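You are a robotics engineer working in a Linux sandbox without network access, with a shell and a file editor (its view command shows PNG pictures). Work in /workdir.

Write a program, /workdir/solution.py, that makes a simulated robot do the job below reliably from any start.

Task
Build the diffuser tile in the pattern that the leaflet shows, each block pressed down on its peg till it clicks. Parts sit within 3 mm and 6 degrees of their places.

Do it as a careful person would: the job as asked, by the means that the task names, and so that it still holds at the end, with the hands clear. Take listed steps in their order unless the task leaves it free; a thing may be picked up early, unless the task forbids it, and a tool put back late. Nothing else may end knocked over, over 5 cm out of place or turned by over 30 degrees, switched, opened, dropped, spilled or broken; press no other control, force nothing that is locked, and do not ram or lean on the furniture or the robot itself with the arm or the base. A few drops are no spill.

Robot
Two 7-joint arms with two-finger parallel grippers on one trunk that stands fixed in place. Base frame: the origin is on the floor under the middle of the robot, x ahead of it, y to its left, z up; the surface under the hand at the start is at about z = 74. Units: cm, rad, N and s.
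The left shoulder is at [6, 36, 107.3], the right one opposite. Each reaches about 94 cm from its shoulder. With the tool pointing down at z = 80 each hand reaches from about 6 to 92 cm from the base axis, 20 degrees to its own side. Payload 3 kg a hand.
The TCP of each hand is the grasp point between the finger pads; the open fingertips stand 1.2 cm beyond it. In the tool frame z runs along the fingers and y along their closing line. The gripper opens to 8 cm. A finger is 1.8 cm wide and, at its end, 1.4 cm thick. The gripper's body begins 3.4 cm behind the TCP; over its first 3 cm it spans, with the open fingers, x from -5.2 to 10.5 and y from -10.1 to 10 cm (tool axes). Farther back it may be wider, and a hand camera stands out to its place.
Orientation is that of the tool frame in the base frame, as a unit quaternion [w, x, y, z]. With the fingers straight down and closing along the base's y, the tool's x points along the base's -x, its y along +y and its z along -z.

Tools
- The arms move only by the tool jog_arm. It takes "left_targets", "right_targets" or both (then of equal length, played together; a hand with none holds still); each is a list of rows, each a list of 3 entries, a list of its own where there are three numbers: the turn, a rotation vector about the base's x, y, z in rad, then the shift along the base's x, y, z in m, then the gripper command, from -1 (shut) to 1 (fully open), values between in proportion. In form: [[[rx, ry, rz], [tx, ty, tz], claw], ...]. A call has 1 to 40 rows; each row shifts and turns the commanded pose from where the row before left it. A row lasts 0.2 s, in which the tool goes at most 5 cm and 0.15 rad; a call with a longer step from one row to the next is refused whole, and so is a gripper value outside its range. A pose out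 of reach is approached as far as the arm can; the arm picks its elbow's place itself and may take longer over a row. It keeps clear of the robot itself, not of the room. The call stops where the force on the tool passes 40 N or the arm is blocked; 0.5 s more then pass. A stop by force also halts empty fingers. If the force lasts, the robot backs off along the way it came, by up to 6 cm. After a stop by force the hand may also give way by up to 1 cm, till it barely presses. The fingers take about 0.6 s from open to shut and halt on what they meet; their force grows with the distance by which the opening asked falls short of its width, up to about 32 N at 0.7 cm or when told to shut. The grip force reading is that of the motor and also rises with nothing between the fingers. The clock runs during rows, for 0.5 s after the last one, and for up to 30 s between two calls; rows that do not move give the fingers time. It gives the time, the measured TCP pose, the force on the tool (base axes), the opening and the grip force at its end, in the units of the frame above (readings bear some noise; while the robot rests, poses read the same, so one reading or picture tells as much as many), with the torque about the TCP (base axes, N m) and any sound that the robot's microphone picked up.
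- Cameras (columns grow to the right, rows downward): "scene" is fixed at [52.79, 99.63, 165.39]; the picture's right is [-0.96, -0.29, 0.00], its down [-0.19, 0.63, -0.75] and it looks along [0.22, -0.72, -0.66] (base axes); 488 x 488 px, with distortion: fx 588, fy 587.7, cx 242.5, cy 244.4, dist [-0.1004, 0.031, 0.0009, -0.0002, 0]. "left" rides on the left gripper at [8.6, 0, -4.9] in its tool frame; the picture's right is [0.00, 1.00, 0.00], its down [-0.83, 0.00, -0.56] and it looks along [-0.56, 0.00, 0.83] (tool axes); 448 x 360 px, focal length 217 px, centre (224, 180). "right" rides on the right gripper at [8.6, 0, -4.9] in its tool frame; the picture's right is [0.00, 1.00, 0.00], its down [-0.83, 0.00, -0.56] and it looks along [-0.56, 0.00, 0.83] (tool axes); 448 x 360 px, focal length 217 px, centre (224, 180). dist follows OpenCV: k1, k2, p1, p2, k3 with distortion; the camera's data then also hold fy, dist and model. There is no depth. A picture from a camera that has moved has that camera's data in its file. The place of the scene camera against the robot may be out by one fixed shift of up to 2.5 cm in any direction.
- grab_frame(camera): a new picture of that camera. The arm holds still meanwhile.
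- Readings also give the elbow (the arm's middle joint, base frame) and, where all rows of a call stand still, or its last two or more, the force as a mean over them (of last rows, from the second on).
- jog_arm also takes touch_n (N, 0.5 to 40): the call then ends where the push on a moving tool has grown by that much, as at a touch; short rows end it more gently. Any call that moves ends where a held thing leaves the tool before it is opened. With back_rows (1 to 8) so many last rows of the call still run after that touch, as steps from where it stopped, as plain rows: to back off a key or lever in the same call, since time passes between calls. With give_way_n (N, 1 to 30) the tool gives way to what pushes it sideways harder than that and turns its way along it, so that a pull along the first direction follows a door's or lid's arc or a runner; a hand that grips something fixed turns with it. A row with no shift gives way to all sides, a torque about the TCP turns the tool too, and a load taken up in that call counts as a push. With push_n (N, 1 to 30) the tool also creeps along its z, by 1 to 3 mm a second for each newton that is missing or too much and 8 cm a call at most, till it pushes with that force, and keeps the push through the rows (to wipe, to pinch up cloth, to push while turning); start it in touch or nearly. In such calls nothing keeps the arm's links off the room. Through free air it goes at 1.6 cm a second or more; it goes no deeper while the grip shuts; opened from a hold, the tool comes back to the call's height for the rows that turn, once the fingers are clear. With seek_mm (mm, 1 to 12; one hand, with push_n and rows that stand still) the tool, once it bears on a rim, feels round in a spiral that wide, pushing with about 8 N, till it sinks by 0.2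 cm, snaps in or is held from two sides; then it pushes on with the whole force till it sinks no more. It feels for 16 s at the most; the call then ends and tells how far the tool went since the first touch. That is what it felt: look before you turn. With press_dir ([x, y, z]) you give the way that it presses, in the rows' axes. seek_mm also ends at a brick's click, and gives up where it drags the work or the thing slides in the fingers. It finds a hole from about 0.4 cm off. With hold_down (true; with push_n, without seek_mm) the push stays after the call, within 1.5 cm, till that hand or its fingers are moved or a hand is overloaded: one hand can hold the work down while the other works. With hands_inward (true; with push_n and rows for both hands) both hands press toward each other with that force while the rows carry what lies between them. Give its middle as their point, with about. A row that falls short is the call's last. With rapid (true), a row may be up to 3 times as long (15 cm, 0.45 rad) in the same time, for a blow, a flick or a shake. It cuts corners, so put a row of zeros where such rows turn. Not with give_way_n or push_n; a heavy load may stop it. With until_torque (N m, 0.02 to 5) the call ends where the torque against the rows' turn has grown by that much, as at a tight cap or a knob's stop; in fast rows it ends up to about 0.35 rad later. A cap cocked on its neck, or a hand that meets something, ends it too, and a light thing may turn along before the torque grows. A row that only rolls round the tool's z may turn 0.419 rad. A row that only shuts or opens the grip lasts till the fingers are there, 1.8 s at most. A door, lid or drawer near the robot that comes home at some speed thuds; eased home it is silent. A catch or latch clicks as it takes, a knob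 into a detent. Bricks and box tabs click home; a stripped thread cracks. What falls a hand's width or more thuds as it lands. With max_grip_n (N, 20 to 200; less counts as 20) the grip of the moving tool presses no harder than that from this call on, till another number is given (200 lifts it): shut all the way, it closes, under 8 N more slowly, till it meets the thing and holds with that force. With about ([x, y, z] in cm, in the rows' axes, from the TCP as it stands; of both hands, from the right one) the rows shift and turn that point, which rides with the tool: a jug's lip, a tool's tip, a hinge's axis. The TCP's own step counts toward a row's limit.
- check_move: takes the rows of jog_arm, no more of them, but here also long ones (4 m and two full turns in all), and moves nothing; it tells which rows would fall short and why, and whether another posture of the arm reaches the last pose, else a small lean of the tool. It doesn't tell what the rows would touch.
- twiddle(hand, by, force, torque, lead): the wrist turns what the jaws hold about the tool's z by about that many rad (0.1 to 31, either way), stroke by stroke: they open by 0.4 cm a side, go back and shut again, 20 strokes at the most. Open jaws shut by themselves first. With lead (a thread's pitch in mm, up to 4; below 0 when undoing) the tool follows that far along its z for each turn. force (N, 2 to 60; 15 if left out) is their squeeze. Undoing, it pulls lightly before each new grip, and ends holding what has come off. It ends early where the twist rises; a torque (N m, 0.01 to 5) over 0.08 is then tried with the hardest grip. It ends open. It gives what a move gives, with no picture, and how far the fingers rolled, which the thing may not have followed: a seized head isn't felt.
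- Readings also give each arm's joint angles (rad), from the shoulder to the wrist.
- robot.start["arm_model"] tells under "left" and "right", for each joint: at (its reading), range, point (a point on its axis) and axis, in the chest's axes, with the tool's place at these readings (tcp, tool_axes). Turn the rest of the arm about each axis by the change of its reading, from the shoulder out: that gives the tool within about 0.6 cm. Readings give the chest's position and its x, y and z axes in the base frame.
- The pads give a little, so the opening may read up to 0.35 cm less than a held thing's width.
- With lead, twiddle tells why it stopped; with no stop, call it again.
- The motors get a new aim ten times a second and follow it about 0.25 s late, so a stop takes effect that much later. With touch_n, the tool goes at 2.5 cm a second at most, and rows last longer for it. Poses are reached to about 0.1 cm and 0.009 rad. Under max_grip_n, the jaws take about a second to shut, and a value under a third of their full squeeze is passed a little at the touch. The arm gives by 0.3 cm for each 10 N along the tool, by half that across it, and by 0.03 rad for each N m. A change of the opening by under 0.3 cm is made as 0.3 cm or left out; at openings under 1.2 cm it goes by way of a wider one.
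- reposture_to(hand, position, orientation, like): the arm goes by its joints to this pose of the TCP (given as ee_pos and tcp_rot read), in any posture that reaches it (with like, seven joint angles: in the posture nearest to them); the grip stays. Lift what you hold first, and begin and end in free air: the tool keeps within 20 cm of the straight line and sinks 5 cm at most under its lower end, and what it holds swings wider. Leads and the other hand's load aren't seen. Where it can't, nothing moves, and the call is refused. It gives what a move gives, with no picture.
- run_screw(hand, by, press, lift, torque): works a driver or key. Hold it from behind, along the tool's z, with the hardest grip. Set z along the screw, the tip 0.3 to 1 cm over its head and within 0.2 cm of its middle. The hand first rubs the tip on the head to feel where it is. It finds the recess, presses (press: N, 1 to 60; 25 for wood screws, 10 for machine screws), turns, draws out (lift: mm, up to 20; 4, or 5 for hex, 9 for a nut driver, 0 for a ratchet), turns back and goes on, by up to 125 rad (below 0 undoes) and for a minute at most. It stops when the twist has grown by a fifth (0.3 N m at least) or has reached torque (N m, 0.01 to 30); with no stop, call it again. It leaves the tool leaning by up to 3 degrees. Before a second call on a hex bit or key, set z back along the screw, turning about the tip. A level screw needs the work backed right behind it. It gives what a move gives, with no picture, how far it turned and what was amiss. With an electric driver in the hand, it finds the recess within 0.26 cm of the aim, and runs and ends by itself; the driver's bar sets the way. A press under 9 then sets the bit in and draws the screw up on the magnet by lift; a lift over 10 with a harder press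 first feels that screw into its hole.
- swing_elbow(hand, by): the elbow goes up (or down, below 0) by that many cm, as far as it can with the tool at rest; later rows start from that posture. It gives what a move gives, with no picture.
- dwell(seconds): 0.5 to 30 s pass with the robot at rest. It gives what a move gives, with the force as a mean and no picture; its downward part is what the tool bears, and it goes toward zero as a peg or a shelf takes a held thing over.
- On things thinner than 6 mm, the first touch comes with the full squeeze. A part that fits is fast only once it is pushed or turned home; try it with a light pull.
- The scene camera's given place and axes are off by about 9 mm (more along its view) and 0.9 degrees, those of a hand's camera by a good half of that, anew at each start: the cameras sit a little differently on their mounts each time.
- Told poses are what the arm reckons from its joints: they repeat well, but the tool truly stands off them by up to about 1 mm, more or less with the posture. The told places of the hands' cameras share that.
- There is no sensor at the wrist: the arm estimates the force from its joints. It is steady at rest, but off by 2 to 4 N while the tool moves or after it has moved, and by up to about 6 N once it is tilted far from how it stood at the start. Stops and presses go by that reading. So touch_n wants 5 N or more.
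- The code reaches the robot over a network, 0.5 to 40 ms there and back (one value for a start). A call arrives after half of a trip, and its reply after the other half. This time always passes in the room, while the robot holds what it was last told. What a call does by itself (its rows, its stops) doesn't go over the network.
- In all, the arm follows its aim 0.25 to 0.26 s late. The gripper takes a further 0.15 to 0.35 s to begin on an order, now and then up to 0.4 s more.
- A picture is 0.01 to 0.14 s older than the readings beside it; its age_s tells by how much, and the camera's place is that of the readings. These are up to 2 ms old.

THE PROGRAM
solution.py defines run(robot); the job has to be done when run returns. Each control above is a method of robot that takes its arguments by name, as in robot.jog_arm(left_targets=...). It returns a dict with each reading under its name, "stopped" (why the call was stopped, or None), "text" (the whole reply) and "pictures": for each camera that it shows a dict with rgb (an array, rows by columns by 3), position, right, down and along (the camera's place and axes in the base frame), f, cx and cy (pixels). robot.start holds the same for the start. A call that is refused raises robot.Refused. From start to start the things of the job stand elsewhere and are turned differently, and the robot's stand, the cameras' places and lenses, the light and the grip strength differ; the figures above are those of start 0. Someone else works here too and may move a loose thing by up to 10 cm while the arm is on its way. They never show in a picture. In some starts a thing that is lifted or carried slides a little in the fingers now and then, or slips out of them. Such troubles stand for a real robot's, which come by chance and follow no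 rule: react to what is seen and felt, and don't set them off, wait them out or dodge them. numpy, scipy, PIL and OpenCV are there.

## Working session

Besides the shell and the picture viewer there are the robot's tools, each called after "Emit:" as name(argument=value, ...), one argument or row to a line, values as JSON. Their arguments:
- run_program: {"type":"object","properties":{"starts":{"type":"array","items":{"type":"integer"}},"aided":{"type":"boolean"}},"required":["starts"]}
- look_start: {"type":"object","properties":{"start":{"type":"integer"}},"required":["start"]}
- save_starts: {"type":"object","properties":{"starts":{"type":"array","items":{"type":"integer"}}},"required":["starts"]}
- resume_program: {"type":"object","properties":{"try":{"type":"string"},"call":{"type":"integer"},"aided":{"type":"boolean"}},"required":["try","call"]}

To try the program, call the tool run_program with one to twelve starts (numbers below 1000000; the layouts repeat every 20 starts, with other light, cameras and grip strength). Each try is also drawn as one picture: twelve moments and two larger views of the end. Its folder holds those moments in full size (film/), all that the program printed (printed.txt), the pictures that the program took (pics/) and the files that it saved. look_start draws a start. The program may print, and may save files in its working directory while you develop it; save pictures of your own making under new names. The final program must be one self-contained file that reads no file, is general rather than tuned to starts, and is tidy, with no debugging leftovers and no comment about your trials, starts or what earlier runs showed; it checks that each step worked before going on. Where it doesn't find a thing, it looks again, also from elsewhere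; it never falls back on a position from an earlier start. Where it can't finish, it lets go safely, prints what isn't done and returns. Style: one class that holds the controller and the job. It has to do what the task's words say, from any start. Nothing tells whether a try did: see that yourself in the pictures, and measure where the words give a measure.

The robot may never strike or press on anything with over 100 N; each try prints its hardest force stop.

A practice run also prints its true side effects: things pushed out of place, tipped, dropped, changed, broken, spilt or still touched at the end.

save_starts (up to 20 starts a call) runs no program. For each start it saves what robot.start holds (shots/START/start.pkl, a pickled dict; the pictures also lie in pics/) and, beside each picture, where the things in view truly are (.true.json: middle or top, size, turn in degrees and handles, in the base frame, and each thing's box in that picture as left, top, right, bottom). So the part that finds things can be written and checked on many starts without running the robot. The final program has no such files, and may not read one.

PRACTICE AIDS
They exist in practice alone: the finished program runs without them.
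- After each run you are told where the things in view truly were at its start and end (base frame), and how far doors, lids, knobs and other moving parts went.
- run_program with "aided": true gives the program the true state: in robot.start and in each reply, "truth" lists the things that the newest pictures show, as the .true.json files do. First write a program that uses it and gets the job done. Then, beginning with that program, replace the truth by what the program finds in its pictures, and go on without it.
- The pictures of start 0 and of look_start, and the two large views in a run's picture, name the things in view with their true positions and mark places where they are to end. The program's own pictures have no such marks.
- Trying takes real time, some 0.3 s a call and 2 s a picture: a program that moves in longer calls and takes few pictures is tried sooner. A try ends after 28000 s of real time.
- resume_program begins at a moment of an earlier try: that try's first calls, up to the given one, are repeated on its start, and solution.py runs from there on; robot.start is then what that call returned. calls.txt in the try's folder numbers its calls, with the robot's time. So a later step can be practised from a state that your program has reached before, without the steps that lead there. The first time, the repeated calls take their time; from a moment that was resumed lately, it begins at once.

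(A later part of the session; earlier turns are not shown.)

Emit:
run_program(
  starts=[1,2,3,4,5,6,7,8],
  aided=true,
)

```text
start 1: the program ran to its end; ended at 527 s after 321 calls; force stops 0; side effects: none; picture: runs/009_start1/film.png
truly, at the start (base frame, cm): tall walnut block middle [82.5, 26.5, 81.1], turned -97.0 degrees; tall walnut block middle [82.5, -4.5, 81.1], turned -90.0 degrees; tall walnut block middle [82.5, 33.8, 81.1], turned -92.0 degrees; long oak block middle [82.5, -11.8, 79.8], turned -95.0 degrees; long oak block middle [73.5, 26.5, 79.8], turned -86.0 degrees; long oak block middle [73.5, -4.5, 79.8], turned -89.0 degrees; long oak block middle [73.5, 33.8, 79.8], turned -85.0 degrees; medium cedar block middle [73.5, -11.8, 78.6], turned -87.0 degrees; medium cedar block middle [73.5, 41.0, 78.6], turned -97.0 degrees; medium cedar block middle [73.5, -19.0, 78.6], turned -89.0 degrees; medium cedar block middle [64.5, 26.5, 78.6], turned -93.0 degrees; short birch block middle [64.5, -4.5, 77.3], turned -98.0 degrees; short birch block middle [64.5, 33.8, 77.3], turned -95.0 degrees; short birch block middle [64.5, -11.8, 77.3], turned -94.0 degrees; short birch block middle [64.5, 41.0, 77.3], turned -91.0 degrees; diffuser board middle [72.0, 11.0, 75.3], turned -90.0 degrees
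truly, at the end (base frame, cm): tall walnut block middle [81.4, 17.4, 82.9], turned -90.0 degrees; tall walnut block middle [77.1, 4.5, 82.9], turned -90.0 degrees; tall walnut block middle [72.8, 13.1, 82.9], turned 0.0 degrees; long oak block middle [68.5, 4.5, 81.7], turned -180.0 degrees; long oak block middle [81.4, 8.8, 81.7], turned -90.0 degrees; long oak block middle [77.1, 13.1, 81.7], turned -180.0 degrees; long oak block middle [68.5, 17.4, 81.7], turned 180.0 degrees; medium cedar block middle [72.8, 8.8, 80.4], turned 0.0 degrees; medium cedar block middle [81.4, 4.5, 80.4], turned -90.0 degrees; medium cedar block middle [68.5, 13.1, 80.4], turned -90.0 degrees; medium cedar block middle [77.1, 17.4, 80.4], turned -90.0 degrees; short birch block middle [68.5, 8.8, 79.2], turned -89.0 degrees; short birch block middle [81.4, 13.1, 79.2], turned -90.0 degrees; short birch block middle [72.8, 4.5, 79.2], turned -180.0 degrees; short birch block middle [72.8, 17.4, 79.2], turned 180.0 degrees
=0.80 take=0 leave=0>
      #305 t499 l 12r  [ 46.92  38.97 104.34] F [ 1.9 -2.   1.9] w 4.9 0.0  
      #306 t503 r 14r  [82.17 -4.57 90.39] F [ 1.9 -1.3  1.4] w 4.9 0.1  
      #307 t504 r 1r  [82.22 -4.57 90.41] F [ 2.1 -1.2  1.6] w 5.6 0.0  
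      #308 look right view 55
   check_block <view 55> <walnut [82.32 -4.49 81.18] yaw2.6 z[-0.  0.  1.] support=0.56 score=0.40> -> <walnut [82.42 -4.56 81.18] yaw-1.8 z[-0.  0.  1.] support=0.60 score=0.36> (0.3s)
      #309 t505 r 2r  [82.45 -4.5  90.4 ] F [ 1.5 -2.   1.4] w 5.6 0.1  
   settle right ([82.42 -4.56 90.41] yaw-2 ax[ 0.34 -0.01 -0.94]) -> True (0.0s)
      #310 t508 r 10r {'touch_n': 8} [82.5  -4.68 85.97] F [ 1.4 -2.7  1. ] w 5.6 0.1  
      #311 t509 r 1r  [82.5  -4.65 85.96] F [ 1.3 -2.5  1. ] w 4.0 29.1  
        truth: tall walnut block [82.5, -4.7, 82.5] yaw -92.0 tilt 0
      #312 t510 r 1r  [82.41 -4.67 87.39] F [ 1.6 -2.8 -0.4] w 4.0 28.9  
>> mount_block right [2, 0] 0
        truth: tall walnut block [77.3, 4.7, 92.9] yaw -90.0 tilt 1
      #313 t512 r 8r  [77.24  4.67 97.77] F [ 1.6 -2.5  0.4] w 4.0 29.0  
      #314 look right view 56
   check_held <view 56> <walnut [1.73 0.   4.45] yaw0.0 z[-0.34  0.   -0.94]> -> <walnut [1.6  0.07 4.64] yaw0.0 z[-0.35  0.   -0.94] support=0.93> (0.3s)
   refine_plate <view 56> <walnut [1.6  0.07 4.64] yaw0.0 z[-0.35  0.   -0.94] support=0.93> -> 0.62 (0.0s)
     plate <plate [74.83 10.98 77.46] yaw0.2 z[0. 0. 1.]> 
        truth: tall walnut block [77.0, 4.5, 92.5] yaw -90.0 tilt 0
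      #315 t514 r 2r  [76.87  4.43 97.34] F [ 2.2 -1.2 -1.1] w 4.0 28.8  
   settle right ([76.87  4.45 97.36] yaw0 ax[ 0.35  0.01 -0.94]) -> True (0.0s)
        truth: tall walnut block [77.1, 4.5, 83.4] yaw -90.0 tilt 1
      #316 t518 r 19r {'touch_n': 8} [76.9   4.49 88.29] F [ 3.6 -2.5  1.3] w 4.0 28.9  
        truth: tall walnut block [77.1, 4.5, 83.0] yaw -90.0 tilt 1
      #317 t519 r 5r {'push_n': 10, 'press_dir': [0, 0, -1]} [76.93  4.49 87.85] F [ 2.6 -1.8  8.1] w 4.0 28.8  
        truth: tall walnut block [77.1, 4.5, 82.9] yaw -90.0 tilt 0
      #318 t521 r 5r {'push_n': 20, 'press_dir': [0, 0, -1]} [77.02  4.53 87.74] F [ 1.2 -4.2 18.2] w 4.0 28.8  ['heard: snap']
   press right -> True (0.0s)
      #319 t523 r 1r  [77.02  4.53 87.74] F [ 2.4 -1.7  1.4] w 4.9 0.0  
      #320 t524 r 3r  [76.9   4.48 90.48] F [ 2.1 -2.   1.2] w 4.9 0.2  
      #321 t528 r 15r  [ 46.92 -39.11 104.32] F [1.6 1.1 0.5] w 4.9 0.0  
END seated 15 calls 321 views 57 real 697 cpu 24

start 2: the program ran to its end; ended at 539 s after 334 calls; force stops 0; side effects: none; picture: runs/009_start2/film.png
truly, at the start (base frame, cm): tall walnut block middle [82.5, 26.5, 81.1], turned -97.0 degrees; tall walnut block middle [82.5, -4.5, 81.1], turned -90.0 degrees; tall walnut block middle [82.5, 33.8, 81.1], turned -92.0 degrees; long oak block middle [82.5, -11.8, 79.8], turned -95.0 degrees; long oak block middle [73.5, 26.5, 79.8], turned -86.0 degrees; long oak block middle [73.5, -4.5, 79.8], turned -89.0 degrees; long oak block middle [73.5, 33.8, 79.8], turned -85.0 degrees; medium cedar block middle [73.5, -11.8, 78.6], turned -87.0 degrees; medium cedar block middle [73.5, 41.0, 78.6], turned -97.0 degrees; medium cedar block middle [73.5, -19.0, 78.6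], turned -89.0 degrees; medium cedar block middle [64.5, 26.5, 78.6], turned -93.0 degrees; short birch block middle [64.5, -4.5, 77.3], turned -98.0 degrees; short birch block middle [64.5, 33.8, 77.3], turned -95.0 degrees; short birch block middle [64.5, -11.8, 77.3], turned -94.0 degrees; short birch block middle [64.5, 41.0, 77.3], turned -91.0 degrees; diffuser back plate middle [75.0, 11.0, 77.2], turned -90.0 degrees
truly, at the end (base frame, cm): tall walnut block middle [81.5, 17.4, 82.9], turned -90.0 degrees; tall walnut block middle [77.1, 4.5, 82.9], turned -90.0 degrees; tall walnut block middle [72.9, 13.1, 82.9], turned 0.0 degrees; long oak block middle [68.5, 4.5, 81.7], turned -90.0 degrees; long oak block middle [77.2, 13.1, 81.7], turned 180.0 degrees; long oak block middle [81.4, 8.8, 81.7], turned -90.0 degrees; long oak block middle [68.6, 17.4, 81.7], turned -180.0 degrees; medium cedar block middle [72.8, 8.8, 80.4], turned 0.0 degrees; medium cedar block middle [81.4, 4.5, 80.4], turned -90.0 degrees; medium cedar block middle [68.6, 13.1, 80.4], turned -90.0 degrees; medium cedar block middle [77.2, 17.4, 80.4], turned -90.0 degrees; short birch block middle [72.8, 4.5, 79.2], turned 180.0 degrees; short birch block middle [81.5, 13.1, 79.2], turned -90.0 degrees; short birch block middle [68.5, 8.8, 79.2], turned -90.0 degrees; short birch block middle [72.9, 17.4, 79.2], turned 180.0 degrees; reel deck rewind button middle [54.0, 77.5, 89.4], slid to -0.0 (shut 0.0, open 0.2)
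truly, parts that move: reel deck rewind button slides from 0 (shut) to 2 (open) mm: -0 at the start, -0 to -0 on the way, -0 at the end
rt=0.81 score=0.44> <cost=2.78 hand=right lean=20 depth=0.80 take=0 leave=0>
      #318 t511 l 12r  [ 47.02  39.   104.32] F [-2.9 -1.8  1.2] w 4.89 0.1  
      #319 t514 r 14r  [82.43 -4.49 90.28] F [1.6 0.3 0.9] w 4.89 0.1  
      #320 t515 r 1r  [82.39 -4.56 90.24] F [-0.1  0.2  0. ] w 5.61 0.1  
      #321 look right view 62
   check_block <view 62> <walnut [82.38 -4.55 81.09] yaw0.6 z[-0.  0.  1.] support=0.81 score=0.44> -> <walnut [82.43 -4.55 81.08] yaw-0.4 z[0. 0. 1.] support=0.72 score=0.40> (0.3s)
      #322 t517 r 2r  [82.48 -4.56 90.25] F [ 1.5 -1.4  0.4] w 5.61 0.1  
   settle right ([82.43 -4.55 90.24] yaw-0 ax[ 0.34 -0.   -0.94]) -> True (0.0s)
      #323 t519 r 9r {'touch_n': 8} [82.43 -4.52 85.69] F [ 1.9 -0.4  0.7] w 5.61 0.0  
      #324 t521 r 1r  [82.43 -4.52 85.73] F [ 1.9 -0.2  1. ] w 3.99 39.7  
        truth: tall walnut block [82.5, -4.6, 82.4] yaw -90.0 tilt 0
      #325 t521 r 1r  [82.39 -4.57 87.07] F [ 0.3  0.3 -1.7] w 3.99 40.3  
>> mount_block right [2, 0] 0
        truth: tall walnut block [77.2, 4.6, 93.1] yaw -90.0 tilt 1
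      #326 t524 r 8r  [77.13  4.54 97.68] F [-0.6  0.7 -1. ] w 3.99 39.6  
      #327 look right view 63
   check_held <view 63> <walnut [ 1.57 -0.    4.37] yaw0.0 z[-0.34  0.   -0.94]> -> <walnut [1.57 0.03 4.38] yaw0.0 z[-0.34 -0.   -0.94] support=0.85> (0.3s)
   refine_plate <view 63> <walnut [1.57 0.03 4.38] yaw0.0 z[-0.34 -0.   -0.94] support=0.85> -> 0.74 (0.0s)
     plate <plate [74.81 10.98 77.36] yaw-0.2 z[0. 0. 1.]> 
        truth: tall walnut block [77.0, 4.6, 92.4] yaw -90.0 tilt 1
      #328 t525 r 1r  [76.93  4.52 97.05] F [ 1.3  0.5 -0.7] w 3.99 40.1  
   settle right ([76.91  4.52 97.  ] yaw-0 ax[ 0.34 -0.   -0.94]) -> True (0.0s)
        truth: tall walnut block [77.0, 4.5, 83.1] yaw -90.0 tilt 1
      #329 t529 r 19r {'touch_n': 8} [76.85  4.52 87.71] F [ 1.1 -1.2  0.3] w 3.99 40.1  
      #330 t530 r 5r {'push_n': 10, 'press_dir': [0, 0, -1]} [76.91  4.52 87.63] F [ 0.5 -0.7  8.8] w 3.99 40.4  
        truth: tall walnut block [77.1, 4.5, 82.9] yaw -90.0 tilt 0
      #331 t532 r 5r {'push_n': 20, 'press_dir': [0, 0, -1]} [77.02  4.51 87.52] F [ 1.  -1.9 17.2] w 3.99 41.1  ['heard: snap']
   press right -> True (0.0s)
      #332 t534 r 1r  [77.02  4.52 87.52] F [ 1.3 -0.5  0.5] w 4.89 0.1  
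      #333 t535 r 3r  [76.88  4.5  90.18] F [ 1.5 -1.3  0.1] w 4.89 0.1  
      #334 t539 r 17r  [ 46.97 -39.07 104.34] F [ 1. -1.  1.] w 4.89 0.1  
END seated 15 calls 334 views 64 real 696 cpu 27

start 3: the program ran to its end; ended at 526 s after 314 calls; force stops 0; side effects: none; picture: runs/009_start3/film.png
truly, at the start (base frame, cm): tall walnut block middle [82.5, 26.5, 81.1], turned -97.0 degrees; tall walnut block middle [82.5, -4.5, 81.1], turned -90.0 degrees; tall walnut block middle [82.5, 33.8, 81.1], turned -92.0 degrees; long oak block middle [82.5, -11.8, 79.8], turned -95.0 degrees; long oak block middle [73.5, 26.5, 79.8], turned -86.0 degrees; long oak block middle [73.5, -4.5, 79.8], turned -89.0 degrees; long oak block middle [73.5, 33.8, 79.8], turned -85.0 degrees; medium cedar block middle [73.5, -11.8, 78.6], turned -87.0 degrees; medium cedar block middle [73.5, 41.0, 78.6], turned -97.0 degrees; medium cedar block middle [73.5, -19.0, 78.6], turned -89.0 degrees; medium cedar block middle [64.5, 26.5, 78.6], turned -93.0 degrees; short birch block middle [64.5, -4.5, 77.3], turned -98.0 degrees; short birch block middle [64.5, 33.8, 77.3], turned -95.0 degrees; short birch block middle [64.5, -11.8, 77.3], turned -94.0 degrees; short birch block middle [64.5, 41.0, 77.3], turned -91.0 degrees; diffuser back plate middle [75.0, 11.0, 77.2], turned -90.0 degrees
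truly, at the end (base frame, cm): tall walnut block middle [81.5, 17.4, 82.9], turned -90.0 degrees; tall walnut block middle [77.2, 4.5, 82.9], turned -90.0 degrees; tall walnut block middle [72.9, 13.1, 82.9], turned 0.0 degrees; long oak block middle [68.6, 4.5, 81.7], turned -90.0 degrees; long oak block middle [77.2, 13.1, 81.7], turned 180.0 degrees; long oak block middle [81.5, 8.8, 81.7], turned -90.0 degrees; long oak block middle [68.6, 17.4, 81.7], turned -180.0 degrees; medium cedar block middle [72.9, 8.8, 80.4], turned 0.0 degrees; medium cedar block middle [81.5, 4.5, 80.4], turned -90.0 degrees; medium cedar block middle [68.6, 13.1, 80.4], turned -90.0 degrees; medium cedar block middle [77.2, 17.4, 80.4], turned -90.0 degrees; short birch block middle [72.9, 17.4, 79.2], turned 179.0 degrees; short birch block middle [81.5, 13.1, 79.2], turned -90.0 degrees; short birch block middle [72.9, 4.5, 79.2], turned -180.0 degrees; short birch block middle [68.6, 8.8, 79.2], turned -90.0 degrees; reel deck wind button middle [58.2, 77.5, 89.4], slid to -0.0 (shut 0.0, open 0.2)
truly, parts that move: reel deck wind button slides from 0 (shut) to 2 (open) mm: -0 at the start, -0 to -0 on the way, -0 at the end
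w 4.91 0.0  
      #298 t499 r 1r  [82.5  -4.59 90.33] F [ 0.8 -0.8  1.1] w 5.62 0.2  
      #299 look right view 54
   check_block <view 54> <walnut [82.49 -4.62 81.17] yaw0.6 z[-0.  0.  1.] support=0.81 score=0.46> -> <walnut [82.6  -4.64 81.17] yaw-2.6 z[-0.  0.  1.] support=0.68 score=0.41> (0.4s)
      #300 t501 r 2r  [82.56 -4.62 90.37] F [ 0.  -1.7  3.1] w 5.62 0.1  
      #301 t502 r 2r  [82.65 -4.7  90.29] F [-0.3 -0.8  1.4] w 5.62 0.1  
      #302 t502 r 1r  [82.61 -4.58 90.32] F [-1.2 -0.2  0.8] w 5.62 0.1  
   settle right ([82.6  -4.64 90.33] yaw-3 ax[ 0.34 -0.02 -0.94]) -> True (0.0s)
      #303 t505 r 9r {'touch_n': 8} [82.59 -4.71 85.98] F [-0.3 -1.1  1.9] w 5.62 0.0  
      #304 t506 r 1r  [82.59 -4.7  85.97] F [-0.6 -1.   1.4] w 4.02 34.1  
        truth: tall walnut block [82.6, -4.6, 82.5] yaw -93.0 tilt 0
      #305 t507 r 1r  [82.57 -4.73 87.38] F [ 1.3 -2.7 -1. ] w 4.02 33.9  
>> mount_block right [2, 0] 0
        truth: tall walnut block [77.2, 4.7, 93.0] yaw -90.0 tilt 0
      #306 t509 r 8r  [77.22  4.54 97.9 ] F [ 0.8 -2.   1.1] w 4.02 33.8  
      #307 look right view 55
   check_held <view 55> <walnut [1.62 0.   4.52] yaw0.0 z[-0.34  0.   -0.94]> -> <walnut [1.5  0.13 4.69] yaw0.1 z[-0.35 -0.   -0.94] support=0.88> (0.3s)
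   refine_plate <view 55> <walnut [1.5  0.13 4.69] yaw0.1 z[-0.35 -0.   -0.94] support=0.88> -> 0.62 (0.0s)
     plate <plate [75.04 10.89 77.47] yaw0.3 z[0. 0. 1.]> 
        truth: tall walnut block [77.1, 4.5, 92.5] yaw -90.0 tilt 0
      #308 t510 r 1r  [77.09  4.39 97.39] F [0.  0.2 0.1] w 4.02 33.9  
   settle right ([77.    4.33 97.38] yaw0 ax[ 0.35  0.   -0.94]) -> True (0.0s)
        truth: tall walnut block [77.1, 4.5, 83.3] yaw -90.0 tilt 1
      #309 t515 r 19r {'touch_n': 8} [77.09  4.39 88.18] F [ 0.5 -0.9  0.1] w 4.02 34.3  
        truth: tall walnut block [77.2, 4.5, 83.0] yaw -90.0 tilt 1
      #310 t516 r 5r {'push_n': 10, 'press_dir': [0, 0, -1]} [77.12  4.38 87.88] F [-0.3 -1.3  7.7] w 4.02 33.6  
        truth: tall walnut block [77.2, 4.5, 82.9] yaw -90.0 tilt 0
      #311 t518 r 5r {'push_n': 20, 'press_dir': [0, 0, -1]} [77.23  4.43 87.81] F [-0.7 -3.2 18. ] w 4.02 34.0  ['heard: snap']
   press right -> True (0.0s)
      #312 t520 r 1r  [77.23  4.43 87.81] F [ 0.8 -1.   0.7] w 4.91 0.0  
      #313 t522 r 3r  [77.08  4.36 90.39] F [-0.3 -2.1  1.1] w 4.91 0.0  
      #314 t526 r 17r  [ 46.95 -39.06 104.32] F [ 1.1 -0.6  1.4] w 4.91 0.1  
END seated 15 calls 314 views 56 real 679 cpu 24

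start 4: the program ran to its end; ended at 317 s after 210 calls; force stops 0; side effects: none; picture: runs/009_start4/film.png
truly, at the start (base frame, cm): tall walnut block middle [82.5, 26.5, 81.1], turned -97.0 degrees; tall walnut block middle [82.5, -4.5, 81.1], turned -90.0 degrees; tall walnut block middle [82.5, 33.8, 81.1], turned -92.0 degrees; long oak block middle [82.5, -11.8, 79.8], turned -95.0 degrees; long oak block middle [73.5, 26.5, 79.8], turned -86.0 degrees; long oak block middle [73.5, -4.5, 79.8], turned -89.0 degrees; long oak block middle [73.5, 33.8, 79.8], turned -85.0 degrees; medium cedar block middle [73.5, -11.8, 78.6], turned -87.0 degrees; medium cedar block middle [73.5, 41.0, 78.6], turned -97.0 degrees; medium cedar block middle [73.5, -19.0, 78.6], turned -89.0 degrees; medium cedar block middle [64.5, 26.5, 78.6], turned -93.0 degrees; short birch block middle [64.5, -4.5, 77.3], turned -98.0 degrees; short birch block middle [64.5, 33.8, 77.3], turned -95.0 degrees; short birch block middle [64.5, -11.8, 77.3], turned -94.0 degrees; short birch block middle [64.5, 41.0, 77.3], turned -91.0 degrees; blue patch plug middle [80.2, -29.4, 74.7], turned 0.0 degrees
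truly, at the end (base frame, cm): tall walnut block middle [82.5, 26.5, 81.1], turned -97.0 degrees; tall walnut block middle [82.6, -4.4, 81.1], turned -90.0 degrees; tall walnut block middle [82.5, 33.8, 81.1], turned -92.0 degrees; long oak block middle [68.6, 17.5, 81.7], turned -90.0 degrees; long oak block middle [73.5, 26.5, 79.8], turned -86.0 degrees; long oak block middle [68.6, 4.6, 81.7], turned 0.0 degrees; long oak block middle [73.5, 33.8, 79.8], turned -85.0 degrees; medium cedar block middle [72.9, 8.9, 80.4], turned 0.0 degrees; medium cedar block middle [73.5, 41.0, 78.6], turned -97.0 degrees; medium cedar block middle [68.6, 13.2, 80.4], turned -90.0 degrees; medium cedar block middle [64.5, 26.5, 78.6], turned -93.0 degrees; short birch block middle [68.6, 8.9, 79.2], turned 0.0 degrees; short birch block middle [64.5, 33.8, 77.3], turned -95.0 degrees; short birch block middle [72.9, 4.6, 79.2], turned 0.0 degrees; short birch block middle [64.5, 41.0, 77.3], turned -91.0 degrees; diffuser back plate middle [75.0, 11.0, 77.2], turned -90.0 degrees
3 87.82] F [-0.2  0.1  0.6] w 4.9 0.1  
      #192 t297 r 1r  [73.54 -4.62 87.83] F [-0.2  0.1  0.6] w 5.6 0.0  
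      #193 look right view 50
   check_block <view 50> <oak [73.46 -4.6  79.86] yaw0.6 z[ 0. -0.  1.] support=0.86 score=0.49> -> None (0.3s)
!! TROUBLE a oak block is no longer where it was
>> recover
      #194 t299 r 5r  [73.55 -4.63 97.49] F [-0.6 -0.6 -0.1] w 5.6 0.1  
>> survey_views right
      #195 t300 r 3r  [ 68.02  -3.16 101.4 ] F [-1.7 -0.9  0.1] w 5.6 0.1  
      #196 t301 r 1r  [ 68.03  -3.16 101.39] F [-1.7 -1.  -0.1] w 8.0 0.0  
      #197 look right view 51
      #198 t303 r 5r  [ 65.99 -17.15 101.4 ] F [ 0.9  0.8 -0.3] w 8.0 0.1  
      #199 look right view 52
      #200 t304 r 5r  [ 78.04 -17.19 101.26] F [-0.3 -1.   0. ] w 8.0 0.1  
      #201 look right view 53
      #202 t306 r 5r  [ 76.06  -5.07 101.44] F [-1.4  0.1 -0.1] w 8.0 0.0  
      #203 look right view 54
   survey_views -> [<view 51>, <view 52>, <view 53>, <view 54>] (0.1s)
   find_blocks [<view 51>, <view 52>, <view 53>, <view 54>] -> None (2.7s)
      <walnut [82.56 -4.57 80.93] yaw0.9 z[-0. -0.  1.] support=0.86 score=0.49>
      <walnut [82.58 26.61 81.06] yaw-7.8 z[0. 0. 1.] support=0.84 score=0.44>
      <walnut [82.56 -4.57 80.93] yaw0.9 z[-0. -0.  1.] support=0.86 score=0.46>
>> take <walnut [82.56 -4.57 80.93] yaw0.9 z[-0. -0.  1.] support=0.86 score=0.49> <cost=3.00 hand=right lean=20 depth=0.80 take=0 leave=0>
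      #204 t310 r 5r  [82.53 -4.63 90.06] F [ 0.1  0.  -0.9] w 8.0 0.0  
      #205 t311 r 1r  [82.53 -4.62 90.06] F [ 0.   0.  -0.8] w 5.6 0.0  
      #206 look right view 55
   check_block <view 55> <walnut [82.56 -4.57 80.93] yaw0.9 z[-0. -0.  1.] support=0.86 score=0.49> -> <walnut [82.71 -4.58 80.94] yaw0.3 z[ 0. -0.  1.] support=0.77 score=0.00> (0.3s)
      #207 t312 r 2r  [82.69 -4.55 90.1 ] F [0.4 0.1 0.1] w 5.6 0.0  
   settle right ([82.71 -4.58 90.06] yaw0 ax[ 0.34  0.   -0.94]) -> True (0.0s)
      #208 t315 r 9r {'touch_n': 8} [82.79 -4.53 85.63] F [-0.8  0.   1.3] w 5.6 0.1  
      #209 t316 r 1r  [82.8  -4.53 85.6 ] F [ 0.3 -0.2  1.2] w 4.0 37.2  
        truth: tall walnut block [82.6, -4.4, 81.1] yaw -90.0 tilt 1
      #210 t317 r 7r  [82.75 -4.55 93.43] F [ 0.1 -0.2 -0.8] w 0.0 19.9 STOP stopped in row 5 (right hand): the held thing left the tool; the commanded pose is now the 
!! TROUBLE a walnut block slipped out of the fingers
Not done: a walnut block slipped out of the fingers
END seated 6 calls 210 views 56 real 376 cpu 30

start 5: the program ran to its end; ended at 311 s after 203 calls; force stops 2, the hardest at 41 N; side effects: none; picture: runs/009_start5/film.png
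truly, at the start (base frame, cm): tall walnut block middle [82.5, 26.5, 81.1], turned -97.0 degrees; tall walnut block middle [82.5, -4.5, 81.1], turned -90.0 degrees; tall walnut block middle [82.5, 33.8, 81.1], turned -92.0 degrees; long oak block middle [82.5, -11.8, 79.8], turned -95.0 degrees; long oak block middle [73.5, 26.5, 79.8], turned -86.0 degrees; long oak block middle [73.5, -4.5, 79.8], turned -89.0 degrees; long oak block middle [73.5, 33.8, 79.8], turned -85.0 degrees; medium cedar block middle [73.5, -11.8, 78.6], turned -87.0 degrees; medium cedar block middle [73.5, 41.0, 78.6], turned -97.0 degrees; medium cedar block middle [73.5, -19.0, 78.6], turned -89.0 degrees; medium cedar block middle [64.5, 26.5, 78.6], turned -93.0 degrees; short birch block middle [64.5, -4.5, 77.3], turned -98.0 degrees; short birch block middle [64.5, 33.8, 77.3], turned -95.0 degrees; short birch block middle [64.5, -11.8, 77.3], turned -94.0 degrees; short birch block middle [64.5, 41.0, 77.3], turned -91.0 degrees; diffuser board middle [72.0, 11.0, 75.3], turned -90.0 degrees
truly, at the end (base frame, cm): tall walnut block middle [82.5, 26.5, 81.1], turned -97.0 degrees; tall walnut block middle [82.5, -4.5, 81.1], turned -90.0 degrees; tall walnut block middle [82.5, 33.8, 81.1], turned -92.0 degrees; long oak block middle [82.5, -11.8, 79.8], turned -95.0 degrees; long oak block middle [73.5, 26.5, 79.8], turned -86.0 degrees; long oak block middle [73.5, -4.5, 79.8], turned -89.0 degrees; long oak block middle [68.6, 4.5, 81.7], turned 0.0 degrees; medium cedar block middle [73.5, -11.8, 78.6], turned -87.0 degrees; medium cedar block middle [77.2, 17.4, 80.4], turned 179.0 degrees; medium cedar block middle [73.5, -19.0, 78.6], turned -89.0 degrees; medium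 cedar block middle [59.4, -4.0, 78.6], turned 180.0 degrees; short birch block middle [64.5, -4.5, 77.3], turned -98.0 degrees; short birch block middle [72.9, 4.5, 79.2], turned -90.0 degrees; short birch block middle [64.5, -11.8, 77.3], turned -94.0 degrees; short birch block middle [68.6, 8.8, 79.2], turned -90.0 degrees; diffuser back plate middle [75.1, 10.9, 77.2], turned -90.0 degrees
w4.5 z[-0.  0.  1.] support=0.80 score=0.50> -> <oak [73.59 33.69 79.83] yaw4.8 z[-0.  0.  1.] support=0.81 score=0.26> (0.4s)
   settle left ([73.59 33.69 88.32] yaw-85 ax[ 0.  0. -1.]) -> True (0.0s)
      #190 t290 l 10r {'touch_n': 8} [73.57 33.59 83.81] F [-0.2 -1.6 -0.2] w 5.59 0.1  
      #191 t292 l 1r  [73.57 33.59 83.81] F [ 0.  -1.4 -0.3] w 3.97 34.9  
        truth: long oak block [73.5, 33.7, 89.9] yaw -85.0 tilt 0
      #192 t294 l 6r  [73.57 33.6  93.89] F [ 0.1 -2.5 -2.8] w 3.97 35.0  
>> mount_block left [0, 0] 0
        truth: long oak block [68.6, 4.5, 86.6] yaw 0.0 tilt 0
      #193 t297 l 14r  [68.75  4.45 90.57] F [ 1.  -1.7 -2.2] w 3.97 35.1  
      #194 look left view 55
   check_held <view 55> <oak [0.1  0.   3.97] yaw0.0 z[ 0.  0. -1.]> -> <oak [0.02 0.02 4.03] yaw-0.1 z[-0.02  0.   -1.  ] support=0.83> (0.3s)
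   refine_plate <view 55> <oak [0.02 0.02 4.03] yaw-0.1 z[-0.02  0.   -1.  ] support=0.83> -> 0.81 (0.0s)
     plate <plate [75.12 10.9  77.4 ] yaw-0.2 z[0. 0. 1.]> 
        truth: long oak block [68.5, 4.5, 86.3] yaw 0.0 tilt 1
      #195 t298 l 2r  [68.59  4.43 90.26] F [-0.1 -2.9 -1.6] w 3.97 35.0  
   settle left ([68.6   4.45 90.18] yaw-0 ax[ 0.02  0.   -1.  ]) -> True (0.0s)
        truth: long oak block [68.5, 4.5, 82.0] yaw 0.0 tilt 1
      #196 t301 l 9r {'touch_n': 8} [68.61  4.51 85.93] F [ 1.1 -1.2 -1.1] w 3.97 34.6  
        truth: long oak block [68.6, 4.5, 81.7] yaw 0.0 tilt 1
      #197 t302 l 5r {'push_n': 10, 'press_dir': [0, 0, -1]} [68.68  4.47 85.71] F [-1.5 -1.8  8.7] w 3.97 35.1  
        truth: long oak block [68.6, 4.5, 81.7] yaw 0.0 tilt 0
      #198 t304 l 5r {'push_n': 20, 'press_dir': [0, 0, -1]} [68.8   4.46 85.61] F [-1.9  0.6 19.1] w 3.97 35.1  ['heard: snap']
   press left -> True (0.0s)
      #199 t306 l 1r  [68.79  4.46 85.61] F [ 0.2 -2.5 -1.3] w 4.97 0.1  
      #200 t307 l 3r  [68.58  4.48 88.34] F [-0.5 -3.8 -1.8] w 4.97 0.1  
>> take <oak [73.55 33.74 79.83] yaw4.7 z[-0.  0.  1.] support=0.81 score=0.42> <cost=2.53 hand=left lean=0 depth=0.30 take=3 leave=0>
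      #201 t310 l 12r  [73.55 33.74 88.19] F [-0.4 -2.6 -2.9] w 4.97 0.0  
      #202 t311 l 1r  [73.52 33.73 88.19] F [-0.2 -2.6 -0.7] w 5.56 0.1  
      #203 look left view 56
   check_block <view 56> <oak [73.55 33.74 79.83] yaw4.7 z[-0.  0.  1.] support=0.81 score=0.42> -> None (0.3s)
!! TROUBLE a oak block is no longer where it was
Not done: a oak block is no longer where it was
END seated 4 calls 203 views 57 real 401 cpu 30

start 6: the program ran to its end; ended at 565 s after 358 calls; force stops 0; side effects: none; picture: runs/009_start6/film.png
truly, at the start (base frame, cm): tall walnut block middle [82.5, 26.5, 81.1], turned -97.0 degrees; tall walnut block middle [82.5, -4.5, 81.1], turned -90.0 degrees; tall walnut block middle [82.5, 33.8, 81.1], turned -92.0 degrees; long oak block middle [82.5, -11.8, 79.8], turned -95.0 degrees; long oak block middle [73.5, 26.5, 79.8], turned -86.0 degrees; long oak block middle [73.5, -4.5, 79.8], turned -89.0 degrees; long oak block middle [73.5, 33.8, 79.8], turned -85.0 degrees; medium cedar block middle [73.5, -11.8, 78.6], turned -87.0 degrees; medium cedar block middle [73.5, 41.0, 78.6], turned -97.0 degrees; medium cedar block middle [73.5, -19.0, 78.6], turned -89.0 degrees; medium cedar block middle [64.5, 26.5, 78.6], turned -93.0 degrees; short birch block middle [64.5, -4.5, 77.3], turned -98.0 degrees; short birch block middle [64.5, 33.8, 77.3], turned -95.0 degrees; short birch block middle [64.5, -11.8, 77.3], turned -94.0 degrees; short birch block middle [64.5, 41.0, 77.3], turned -91.0 degrees; diffuser board middle [72.0, 11.0, 75.3], turned -90.0 degrees
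truly, at the end (base frame, cm): tall walnut block middle [81.5, 17.5, 82.9], turned -89.0 degrees; tall walnut block middle [77.2, 4.6, 82.9], turned -90.0 degrees; tall walnut block middle [72.9, 13.2, 82.9], turned 1.0 degrees; long oak block middle [68.6, 4.6, 81.7], turned 180.0 degrees; long oak block middle [81.5, 8.9, 81.7], turned -90.0 degrees; long oak block middle [74.8, -8.7, 77.6], turned 166.0 degrees; long oak block middle [68.6, 17.5, 81.7], turned -180.0 degrees; medium cedar block middle [72.9, 8.9, 80.4], turned 0.0 degrees; medium cedar block middle [81.5, 4.6, 80.4], turned -89.0 degrees; medium cedar block middle [68.6, 13.2, 80.4], turned -90.0 degrees; medium cedar block middle [77.2, 17.5, 80.4], turned -89.0 degrees; short birch block middle [72.9, 4.6, 79.2], turned -180.0 degrees; short birch block middle [81.5, 13.2, 79.2], turned -90.0 degrees; short birch block middle [72.9, 17.5, 79.2], turned -180.0 degrees; short birch block middle [68.6, 8.9, 79.2], turned -90.0 degrees
th=0.80 take=0 leave=0>
      #342 t535 l 12r  [ 46.91  38.99 104.31] F [ 1.7  1.5 -0.7] w 4.9 0.1  
      #343 t540 r 14r  [82.71 -4.32 90.31] F [-0.6  1.8  0. ] w 8.0 0.1  
      #344 t541 r 1r  [82.64 -4.25 90.22] F [-0.2  1.4  0.6] w 5.6 0.0  
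      #345 look right view 71
   check_block <view 71> <walnut [82.59 -4.24 80.99] yaw1.2 z[-0. -0.  1.] support=0.77 score=0.47> -> <walnut [82.63 -4.37 80.99] yaw0.3 z[ 0. -0.  1.] support=0.96 score=0.48> (0.3s)
      #346 t542 r 2r  [82.63 -4.41 90.21] F [-0.9  1.2  0.8] w 5.6 0.0  
   settle right ([82.63 -4.37 90.22] yaw0 ax[ 0.34  0.   -0.94]) -> True (0.0s)
      #347 t545 r 10r {'touch_n': 8} [82.6  -4.45 85.72] F [-0.9  1.4  1. ] w 5.6 0.0  
      #348 t546 r 1r  [82.6  -4.46 85.73] F [-1.2  1.2  1.1] w 4.0 33.1  
        truth: tall walnut block [82.5, -4.4, 82.5] yaw -90.0 tilt 0
      #349 t547 r 1r  [82.57 -4.41 87.18] F [ 0.1  1.8 -2.2] w 4.0 32.9  
>> mount_block right [2, 0] 0
        truth: tall walnut block [77.2, 4.6, 93.0] yaw -89.0 tilt 0
      #350 t549 r 8r  [77.29  4.66 97.62] F [-0.5  1.5 -0.9] w 4.0 32.2  
      #351 look right view 72
   check_held <view 72> <walnut [1.6  0.   4.46] yaw0.0 z[-0.34  0.   -0.94]> -> <walnut [1.63 0.13 4.53] yaw0.0 z[-0.34 -0.   -0.94] support=0.94> (0.3s)
   refine_plate <view 72> <walnut [1.63 0.13 4.53] yaw0.0 z[-0.34 -0.   -0.94] support=0.94> -> 0.77 (0.0s)
     plate <plate [75.03 11.21 77.36] yaw0.0 z[0. 0. 1.]> 
        truth: tall walnut block [77.1, 4.6, 92.6] yaw -90.0 tilt 0
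      #352 t550 r 2r  [77.2   4.58 97.21] F [-0.2  1.2 -0.6] w 4.0 33.2  
   settle right ([77.18  4.64 97.17] yaw0 ax[ 0.34 -0.   -0.94]) -> True (0.0s)
        truth: tall walnut block [77.1, 4.6, 83.2] yaw -90.0 tilt 0
      #353 t554 r 19r {'touch_n': 8} [77.18  4.59 87.82] F [-1.1  1.9 -1. ] w 4.0 33.3  
        truth: tall walnut block [77.2, 4.6, 83.0] yaw -90.0 tilt 1
      #354 t556 r 5r {'push_n': 10, 'press_dir': [0, 0, -1]} [77.25  4.62 87.62] F [-0.7  1.1  8.2] w 4.0 32.8  
        truth: tall walnut block [77.2, 4.6, 82.9] yaw -90.0 tilt 0
      #355 t557 r 5r {'push_n': 20, 'press_dir': [0, 0, -1]} [77.24  4.59 87.53] F [-2.9 -1.9 18.4] w 4.0 33.1  ['heard: snap']
   press right -> True (0.0s)
      #356 t560 r 1r  [77.24  4.59 87.53] F [-0.9  2.   0.6] w 4.9 0.2  
      #357 t561 r 3r  [77.24  4.62 90.17] F [0.  1.1 0.4] w 4.9 0.1  
      #358 t565 r 17r  [ 46.92 -39.01 104.24] F [ 0.   1.3 -0.9] w 4.9 0.0  
END seated 14 calls 358 views 73 real 707 cpu 32

start 7: the program ran to its end; ended at 561 s after 339 calls; force stops 0; side effects: none; picture: runs/009_start7/film.png
truly, at the start (base frame, cm): tall walnut block middle [82.5, 26.5, 81.1], turned -97.0 degrees; tall walnut block middle [82.5, -4.5, 81.1], turned -90.0 degrees; tall walnut block middle [82.5, 33.8, 81.1], turned -92.0 degrees; long oak block middle [82.5, -11.8, 79.8], turned -95.0 degrees; long oak block middle [73.5, 26.5, 79.8], turned -86.0 degrees; long oak block middle [73.5, -4.5, 79.8], turned -89.0 degrees; long oak block middle [73.5, 33.8, 79.8], turned -85.0 degrees; medium cedar block middle [73.5, -11.8, 78.6], turned -87.0 degrees; medium cedar block middle [73.5, 41.0, 78.6], turned -97.0 degrees; medium cedar block middle [73.5, -19.0, 78.6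], turned -89.0 degrees; medium cedar block middle [64.5, 26.5, 78.6], turned -93.0 degrees; short birch block middle [64.5, -4.5, 77.3], turned -98.0 degrees; short birch block middle [64.5, 33.8, 77.3], turned -95.0 degrees; short birch block middle [64.5, -11.8, 77.3], turned -94.0 degrees; short birch block middle [64.5, 41.0, 77.3], turned -91.0 degrees; diffuser back plate middle [75.0, 11.0, 77.2], turned -90.0 degrees
truly, at the end (base frame, cm): tall walnut block middle [81.5, 17.5, 82.9], turned -91.0 degrees; tall walnut block middle [77.1, 4.6, 82.9], turned -90.0 degrees; tall walnut block middle [72.8, 13.2, 82.9], turned 0.0 degrees; long oak block middle [68.5, 4.6, 81.7], turned -90.0 degrees; long oak block middle [68.6, 17.5, 81.7], turned 180.0 degrees; long oak block middle [81.4, 8.9, 81.7], turned -90.0 degrees; long oak block middle [77.1, 13.2, 81.7], turned 179.0 degrees; medium cedar block middle [72.8, 8.9, 80.4], turned 0.0 degrees; medium cedar block middle [81.4, 4.6, 80.4], turned 180.0 degrees; medium cedar block middle [68.5, 13.2, 80.4], turned -90.0 degrees; medium cedar block middle [77.2, 17.5, 80.4], turned -91.0 degrees; short birch block middle [72.8, 4.6, 79.2], turned 180.0 degrees; short birch block middle [81.4, 13.2, 79.2], turned -90.0 degrees; short birch block middle [72.9, 17.5, 79.2], turned 180.0 degrees; short birch block middle [68.5, 8.9, 79.2], turned -90.0 degrees
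truly, parts that move: reel deck rewind button slides from 0 (shut) to 2 (open) mm: -0 at the start, -0 to -0 on the way, -0 at the end
] F [-0.7  1.   0.3] w 4.9 0.1  
      #323 t534 r 14r  [82.39 -4.71 90.2 ] F [ 0.5 -1.  -1.8] w 4.9 0.1  
      #324 t535 r 1r  [82.37 -4.71 90.2 ] F [ 1.  -0.9 -1.4] w 5.6 0.1  
      #325 look right view 65
   check_block <view 65> <walnut [82.46 -4.66 81.12] yaw0.5 z[ 0. -0.  1.] support=0.84 score=0.47> -> <walnut [82.56 -4.7  81.12] yaw-1.0 z[ 0. -0.  1.] support=0.85 score=0.45> (0.3s)
      #326 t536 r 2r  [82.62 -4.72 90.29] F [-2.1  0.4 -0.9] w 5.6 0.1  
   settle right ([82.56 -4.7  90.2 ] yaw-1 ax[ 0.34 -0.01 -0.94]) -> True (0.0s)
      #327 t538 r 9r {'touch_n': 8} [82.56 -4.67 85.74] F [ 0.4  1.  -1.2] w 5.6 0.1  
      #328 t540 r 1r  [82.54 -4.69 85.78] F [-1.2  2.6 -1.6] w 3.99 36.5  
        truth: tall walnut block [82.5, -4.7, 82.6] yaw -91.0 tilt 0
      #329 t541 r 1r  [82.53 -4.74 87.19] F [ 0.7 -0.3 -4.4] w 3.99 36.7  
>> mount_block right [2, 0] 0
        truth: tall walnut block [77.0, 4.6, 92.9] yaw -90.0 tilt 0
      #330 t543 r 8r  [77.04  4.56 97.59] F [-0.3  3.3 -2.6] w 3.99 37.5  
      #331 look right view 66
   check_held <view 66> <walnut [ 1.59 -0.    4.38] yaw0.0 z[-0.34  0.   -0.94]> -> <walnut [ 1.55 -0.07  4.4 ] yaw0.0 z[-0.35 -0.   -0.94] support=0.87> (0.3s)
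   refine_plate <view 66> <walnut [ 1.55 -0.07  4.4 ] yaw0.0 z[-0.35 -0.   -0.94] support=0.87> -> 0.83 (0.0s)
     plate <plate [74.99 10.9  77.35] yaw-0.4 z[0. 0. 1.]> 
        truth: tall walnut block [77.0, 4.6, 92.3] yaw -90.0 tilt 0
      #332 t544 r 2r  [77.03  4.55 96.96] F [-0.5  3.1 -1.8] w 3.99 36.7  
   settle right ([77.    4.51 97.01] yaw-0 ax[ 0.35 -0.   -0.94]) -> True (0.0s)
        truth: tall walnut block [77.1, 4.6, 83.2] yaw -90.0 tilt 1
      #333 t548 r 19r {'touch_n': 8} [77.05  4.57 87.84] F [ 0.3  3.6 -1.4] w 3.99 37.2  
      #334 t550 r 5r {'push_n': 10, 'press_dir': [0, 0, -1]} [77.09  4.54 87.65] F [-0.2 -0.6  9.5] w 3.99 36.9  
      #335 t552 r 5r {'push_n': 20, 'press_dir': [0, 0, -1]} [77.11  4.57 87.62] F [-4.3 -3.3 19.6] w 3.99 36.9  
        truth: tall walnut block [77.1, 4.6, 82.9] yaw -90.0 tilt 0
      #336 t553 r 5r {'push_n': 30, 'press_dir': [0, 0, -1]} [77.15  4.52 87.56] F [-6.8 -6.  29.1] w 3.99 36.3  ['heard: snap']
   press right -> True (0.0s)
      #337 t555 r 1r  [77.14  4.53 87.56] F [-0.7  1.7  0.3] w 4.9 0.0  
      #338 t557 r 3r  [77.01  4.52 89.41] F [-0.8  1.8 -2.1] w 4.9 0.0  
      #339 t560 r 17r  [ 47.08 -39.01 104.33] F [ 0.   3.4 -3.6] w 4.9 0.1  
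END seated 15 calls 339 views 67 real 679 cpu 27

start 8: the program ran to its end; ended at 555 s after 344 calls; force stops 0; side effects: none; picture: runs/009_start8/film.png
truly, at the start (base frame, cm): tall walnut block middle [82.5, 26.5, 81.1], turned -97.0 degrees; tall walnut block middle [82.5, -4.5, 81.1], turned -90.0 degrees; tall walnut block middle [82.5, 33.8, 81.1], turned -92.0 degrees; long oak block middle [82.5, -11.8, 79.8], turned -95.0 degrees; long oak block middle [73.5, 26.5, 79.8], turned -86.0 degrees; long oak block middle [73.5, -4.5, 79.8], turned -89.0 degrees; long oak block middle [73.5, 33.8, 79.8], turned -85.0 degrees; medium cedar block middle [73.5, -11.8, 78.6], turned -87.0 degrees; medium cedar block middle [73.5, 41.0, 78.6], turned -97.0 degrees; medium cedar block middle [73.5, -19.0, 78.6], turned -89.0 degrees; medium cedar block middle [64.5, 26.5, 78.6], turned -93.0 degrees; short birch block middle [64.5, -4.5, 77.3], turned -98.0 degrees; short birch block middle [64.5, 33.8, 77.3], turned -95.0 degrees; short birch block middle [64.5, -11.8, 77.3], turned -94.0 degrees; short birch block middle [64.5, 41.0, 77.3], turned -91.0 degrees; blue patch plug middle [80.2, -29.4, 74.7], turned 0.0 degrees
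truly, at the end (base frame, cm): tall walnut block middle [81.5, 17.5, 82.9], turned -89.0 degrees; tall walnut block middle [77.2, 4.6, 82.9], turned -90.0 degrees; tall walnut block middle [72.9, 13.2, 82.9], turned 0.0 degrees; long oak block middle [68.6, 4.6, 81.7], turned -180.0 degrees; long oak block middle [77.2, 13.2, 81.7], turned 180.0 degrees; long oak block middle [81.5, 8.9, 81.7], turned -91.0 degrees; long oak block middle [68.6, 17.5, 81.7], turned 180.0 degrees; medium cedar block middle [72.9, 8.9, 80.4], turned -1.0 degrees; medium cedar block middle [81.5, 4.6, 80.4], turned -90.0 degrees; medium cedar block middle [68.6, 13.2, 80.4], turned -90.0 degrees; medium cedar block middle [77.2, 17.5, 80.4], turned -90.0 degrees; short birch block middle [68.6, 8.9, 79.2], turned -90.0 degrees; short birch block middle [81.5, 13.2, 79.2], turned -90.0 degrees; short birch block middle [72.9, 4.6, 79.2], turned 180.0 degrees; short birch block middle [72.9, 17.5, 79.2], turned 180.0 degrees
39.04 104.28] F [-2.1  0.4 -0.7] w 4.9 0.0  
      #328 t529 r 14r  [82.43 -4.5  90.33] F [-1.4 -1.2  1.4] w 4.9 0.1  
      #329 t530 r 1r  [82.42 -4.51 90.33] F [-1.3 -1.2  1.3] w 5.59 0.1  
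      #330 look right view 63
   check_block <view 63> <walnut [82.54 -4.51 81.13] yaw0.5 z[ 0. -0.  1.] support=0.74 score=0.44> -> <walnut [82.67 -4.58 81.12] yaw0.4 z[ 0. -0.  1.] support=0.85 score=0.43> (0.4s)
      #331 t531 r 1r  [82.75 -4.57 90.29] F [-2.3 -1.1  1.3] w 5.59 0.0  
   settle right ([82.67 -4.58 90.33] yaw0 ax[ 0.34  0.   -0.94]) -> True (0.0s)
      #332 t533 r 9r {'touch_n': 8} [82.66 -4.61 85.86] F [-0.8 -2.3  1. ] w 5.59 0.1  
      #333 t535 r 1r  [82.66 -4.59 85.84] F [-0.7 -1.2  1. ] w 4.0 44.2  
        truth: tall walnut block [82.5, -4.6, 82.6] yaw -90.0 tilt 0
      #334 t536 r 1r  [82.68 -4.6  87.3 ] F [ 0.4 -1.4 -1.9] w 4.0 44.1  
>> mount_block right [2, 0] 0
        truth: tall walnut block [76.9, 4.7, 92.8] yaw -90.0 tilt 0
      #335 t538 r 8r  [77.05  4.63 97.54] F [ 0.6  0.4 -0.9] w 4.0 44.4  
      #336 look right view 64
   check_held <view 64> <walnut [1.59 0.   4.43] yaw0.0 z[-0.34  0.   -0.94]> -> <walnut [ 1.57 -0.01  4.47] yaw0.0 z[-0.34 -0.   -0.94] support=0.88> (0.3s)
   refine_plate <view 64> <walnut [ 1.57 -0.01  4.47] yaw0.0 z[-0.34 -0.   -0.94] support=0.88> -> 0.77 (0.0s)
     plate <plate [75.17 11.01 77.34] yaw0.1 z[0. 0. 1.]> 
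        truth: tall walnut block [77.1, 4.6, 92.4] yaw -90.0 tilt 0
      #337 t539 r 1r  [77.29  4.5  97.15] F [-1.3 -0.2  0.7] w 4.0 43.2  
   settle right ([77.27  4.58 97.08] yaw0 ax[ 0.34 -0.   -0.94]) -> True (0.0s)
        truth: tall walnut block [77.2, 4.6, 83.1] yaw -91.0 tilt 1
      #338 t543 r 19r {'touch_n': 8} [77.31  4.57 87.82] F [-1.2 -1.6  0.5] w 4.0 43.5  
        truth: tall walnut block [77.2, 4.6, 83.0] yaw -91.0 tilt 0
      #339 t545 r 5r {'push_n': 10, 'press_dir': [0, 0, -1]} [77.35  4.59 87.75] F [-2.9 -2.8  9.5] w 4.0 43.9  
      #340 t546 r 5r {'push_n': 20, 'press_dir': [0, 0, -1]} [77.35  4.61 87.72] F [-2.2 -3.4 19. ] w 4.0 43.5  
      #341 t548 r 5r {'push_n': 30, 'press_dir': [0, 0, -1]} [77.39  4.58 87.65] F [-7.1 -6.7 28.2] w 4.0 43.8  ['heard: snap']
   press right -> True (0.0s)
      #342 t550 r 1r  [77.39  4.57 87.65] F [-0.5 -0.2 -0.4] w 4.9 0.1  
      #343 t551 r 3r  [77.29  4.54 89.52] F [-0.2  0.1 -1.5] w 4.9 0.0  
      #344 t555 r 17r  [ 47.01 -38.91 104.31] F [-0.8  1.2  0.7] w 4.9 0.3  
END seated 15 calls 344 views 65 real 696 cpu 28
```

```bash
cd /workdir && for s in 1 2 3 4 5 6 7 8; do echo "== $s"; grep -n -E "TROUBLE|calibrate.*False|feel_height ->" runs/009_start$s/printed.txt | cut -c1-110 | tr '\n' ';' | sed 's/  */ /g'; echo; done; for s in 2 7 8 6; do echo "== $s"; grep -B5 -m1 TROUBLE runs/009_start$s/printed.txt | cut -c1-220; done
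```

```text
== 1
91: feel_height -> 77.37 (0.4s);103: feel_height -> 77.48 (0.4s);
== 2
91: feel_height -> 77.35 (0.4s);103: feel_height -> 77.36 (0.4s);232:!! TROUBLE a cedar block slipped out of the fingers;
== 3
89: feel_height -> 77.35 (0.4s);101: feel_height -> 77.48 (0.4s);
== 4
19: calibrate left [6 items] -> False (0.2s);122:!! TROUBLE a birch block is no longer where it was;186:!! TROUBLE a birch block is no longer where it was;249:!! TROUBLE a cedar block is no longer where it was;312:!! TROUBLE a cedar block is no longer where it was;402:!! TROUBLE a oak block is no longer where it was;431:!! TROUBLE a walnut block slipped out of the fingers;
== 5
53: calibrate right [6 items] -> False (0.2s);81: feel_height -> 77.40 (0.5s);134:!! TROUBLE a birch block is no longer where it was;194:!! TROUBLE a cedar block is no longer where it was;278:!! TROUBLE a birch block is no longer where it was;308:!! TROUBLE a cedar block is no longer where it was;366:!! TROUBLE a cedar block is no longer where it was;424:!! TROUBLE a oak block is no longer where it was;
== 6
89: feel_height -> 77.41 (0.4s);101: feel_height -> 77.36 (0.4s);419:!! TROUBLE a oak block slipped out of the fingers;548:!! TROUBLE a oak block is no longer where it was;
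== 7
93: feel_height -> 77.39 (0.4s);105: feel_height -> 77.34 (0.4s);371:!! TROUBLE a cedar block is no longer where it was;
== 8
89: feel_height -> 77.42 (0.4s);101: feel_height -> 77.35 (0.4s);337:!! TROUBLE a cedar block is no longer where it was;
== 2
        truth: medium cedar block [64.5, 26.5, 80.1] yaw -94.0 tilt 0
      #123 t192 l 1r  [64.5  26.49 82.29] F [-1.2 -1.3  1.4] w 3.99 40.1  
>> set_down left
        truth: medium cedar block [63.8, 22.5, 78.6] yaw -108.0 tilt 0
      #124 t193 l 16r  [63.   18.15 85.3 ] F [-0.3  0.8  1.4] w 0.0 20.8 STOP stopped in row 6 (left hand): the held thing left the tool; the commanded pose is now the  
!! TROUBLE a cedar block slipped out of the fingers
== 7
      #192 t313 l 16r  [73.49 40.99 85.19] F [-0.4  1.   2.1] w 4.9 0.1  
        truth: medium cedar block [67.4, 37.7, 78.6] yaw -100.0 tilt 0
      #193 t314 l 1r  [73.48 40.99 85.2 ] F [-0.4  0.5  2.1] w 5.6 0.1  
      #194 look left view 42
   check_block <view 42> <cedar [73.51 40.97 78.54] yaw-7.4 z[-0.  0.  1.] support=0.92 score=0.52> -> None (0.4s)
!! TROUBLE a cedar block is no longer where it was
== 8
        truth: medium cedar block [65.3, -13.1, 78.6] yaw -95.0 tilt 0
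      #173 t274 r 12r  [ 73.62 -11.94  85.74] F [ 0.9 -0.9  1. ] w 4.9 0.1  
      #174 t275 r 1r  [ 73.61 -11.93  85.73] F [ 0.8 -0.8  1. ] w 5.59 0.0  
      #175 look right view 38
   check_block <view 38> <cedar [ 73.63 -11.87  78.5 ] yaw4.2 z[-0.  0.  1.] support=0.86 score=0.46> -> None (0.4s)
!! TROUBLE a cedar block is no longer where it was
== 6
        truth: long oak block [73.5, -4.5, 81.3] yaw -88.0 tilt 0
      #218 t349 l 1r  [73.55 -4.48 84.7 ] F [ 1.8  1.5 -1.4] w 4.0 32.7  
>> mount_block left [2, 2] 3
        truth: long oak block [74.8, -8.7, 77.6] yaw 177.0 tilt 90
      #219 t351 l 17r  [74.59  0.75 92.39] F [-0.1  1.4 -0.7] w 0.0 11.9 STOP stopped in row 8 (left hand): the held thing left the tool; the commanded pose is now the  
!! TROUBLE a oak block slipped out of the fingers
```

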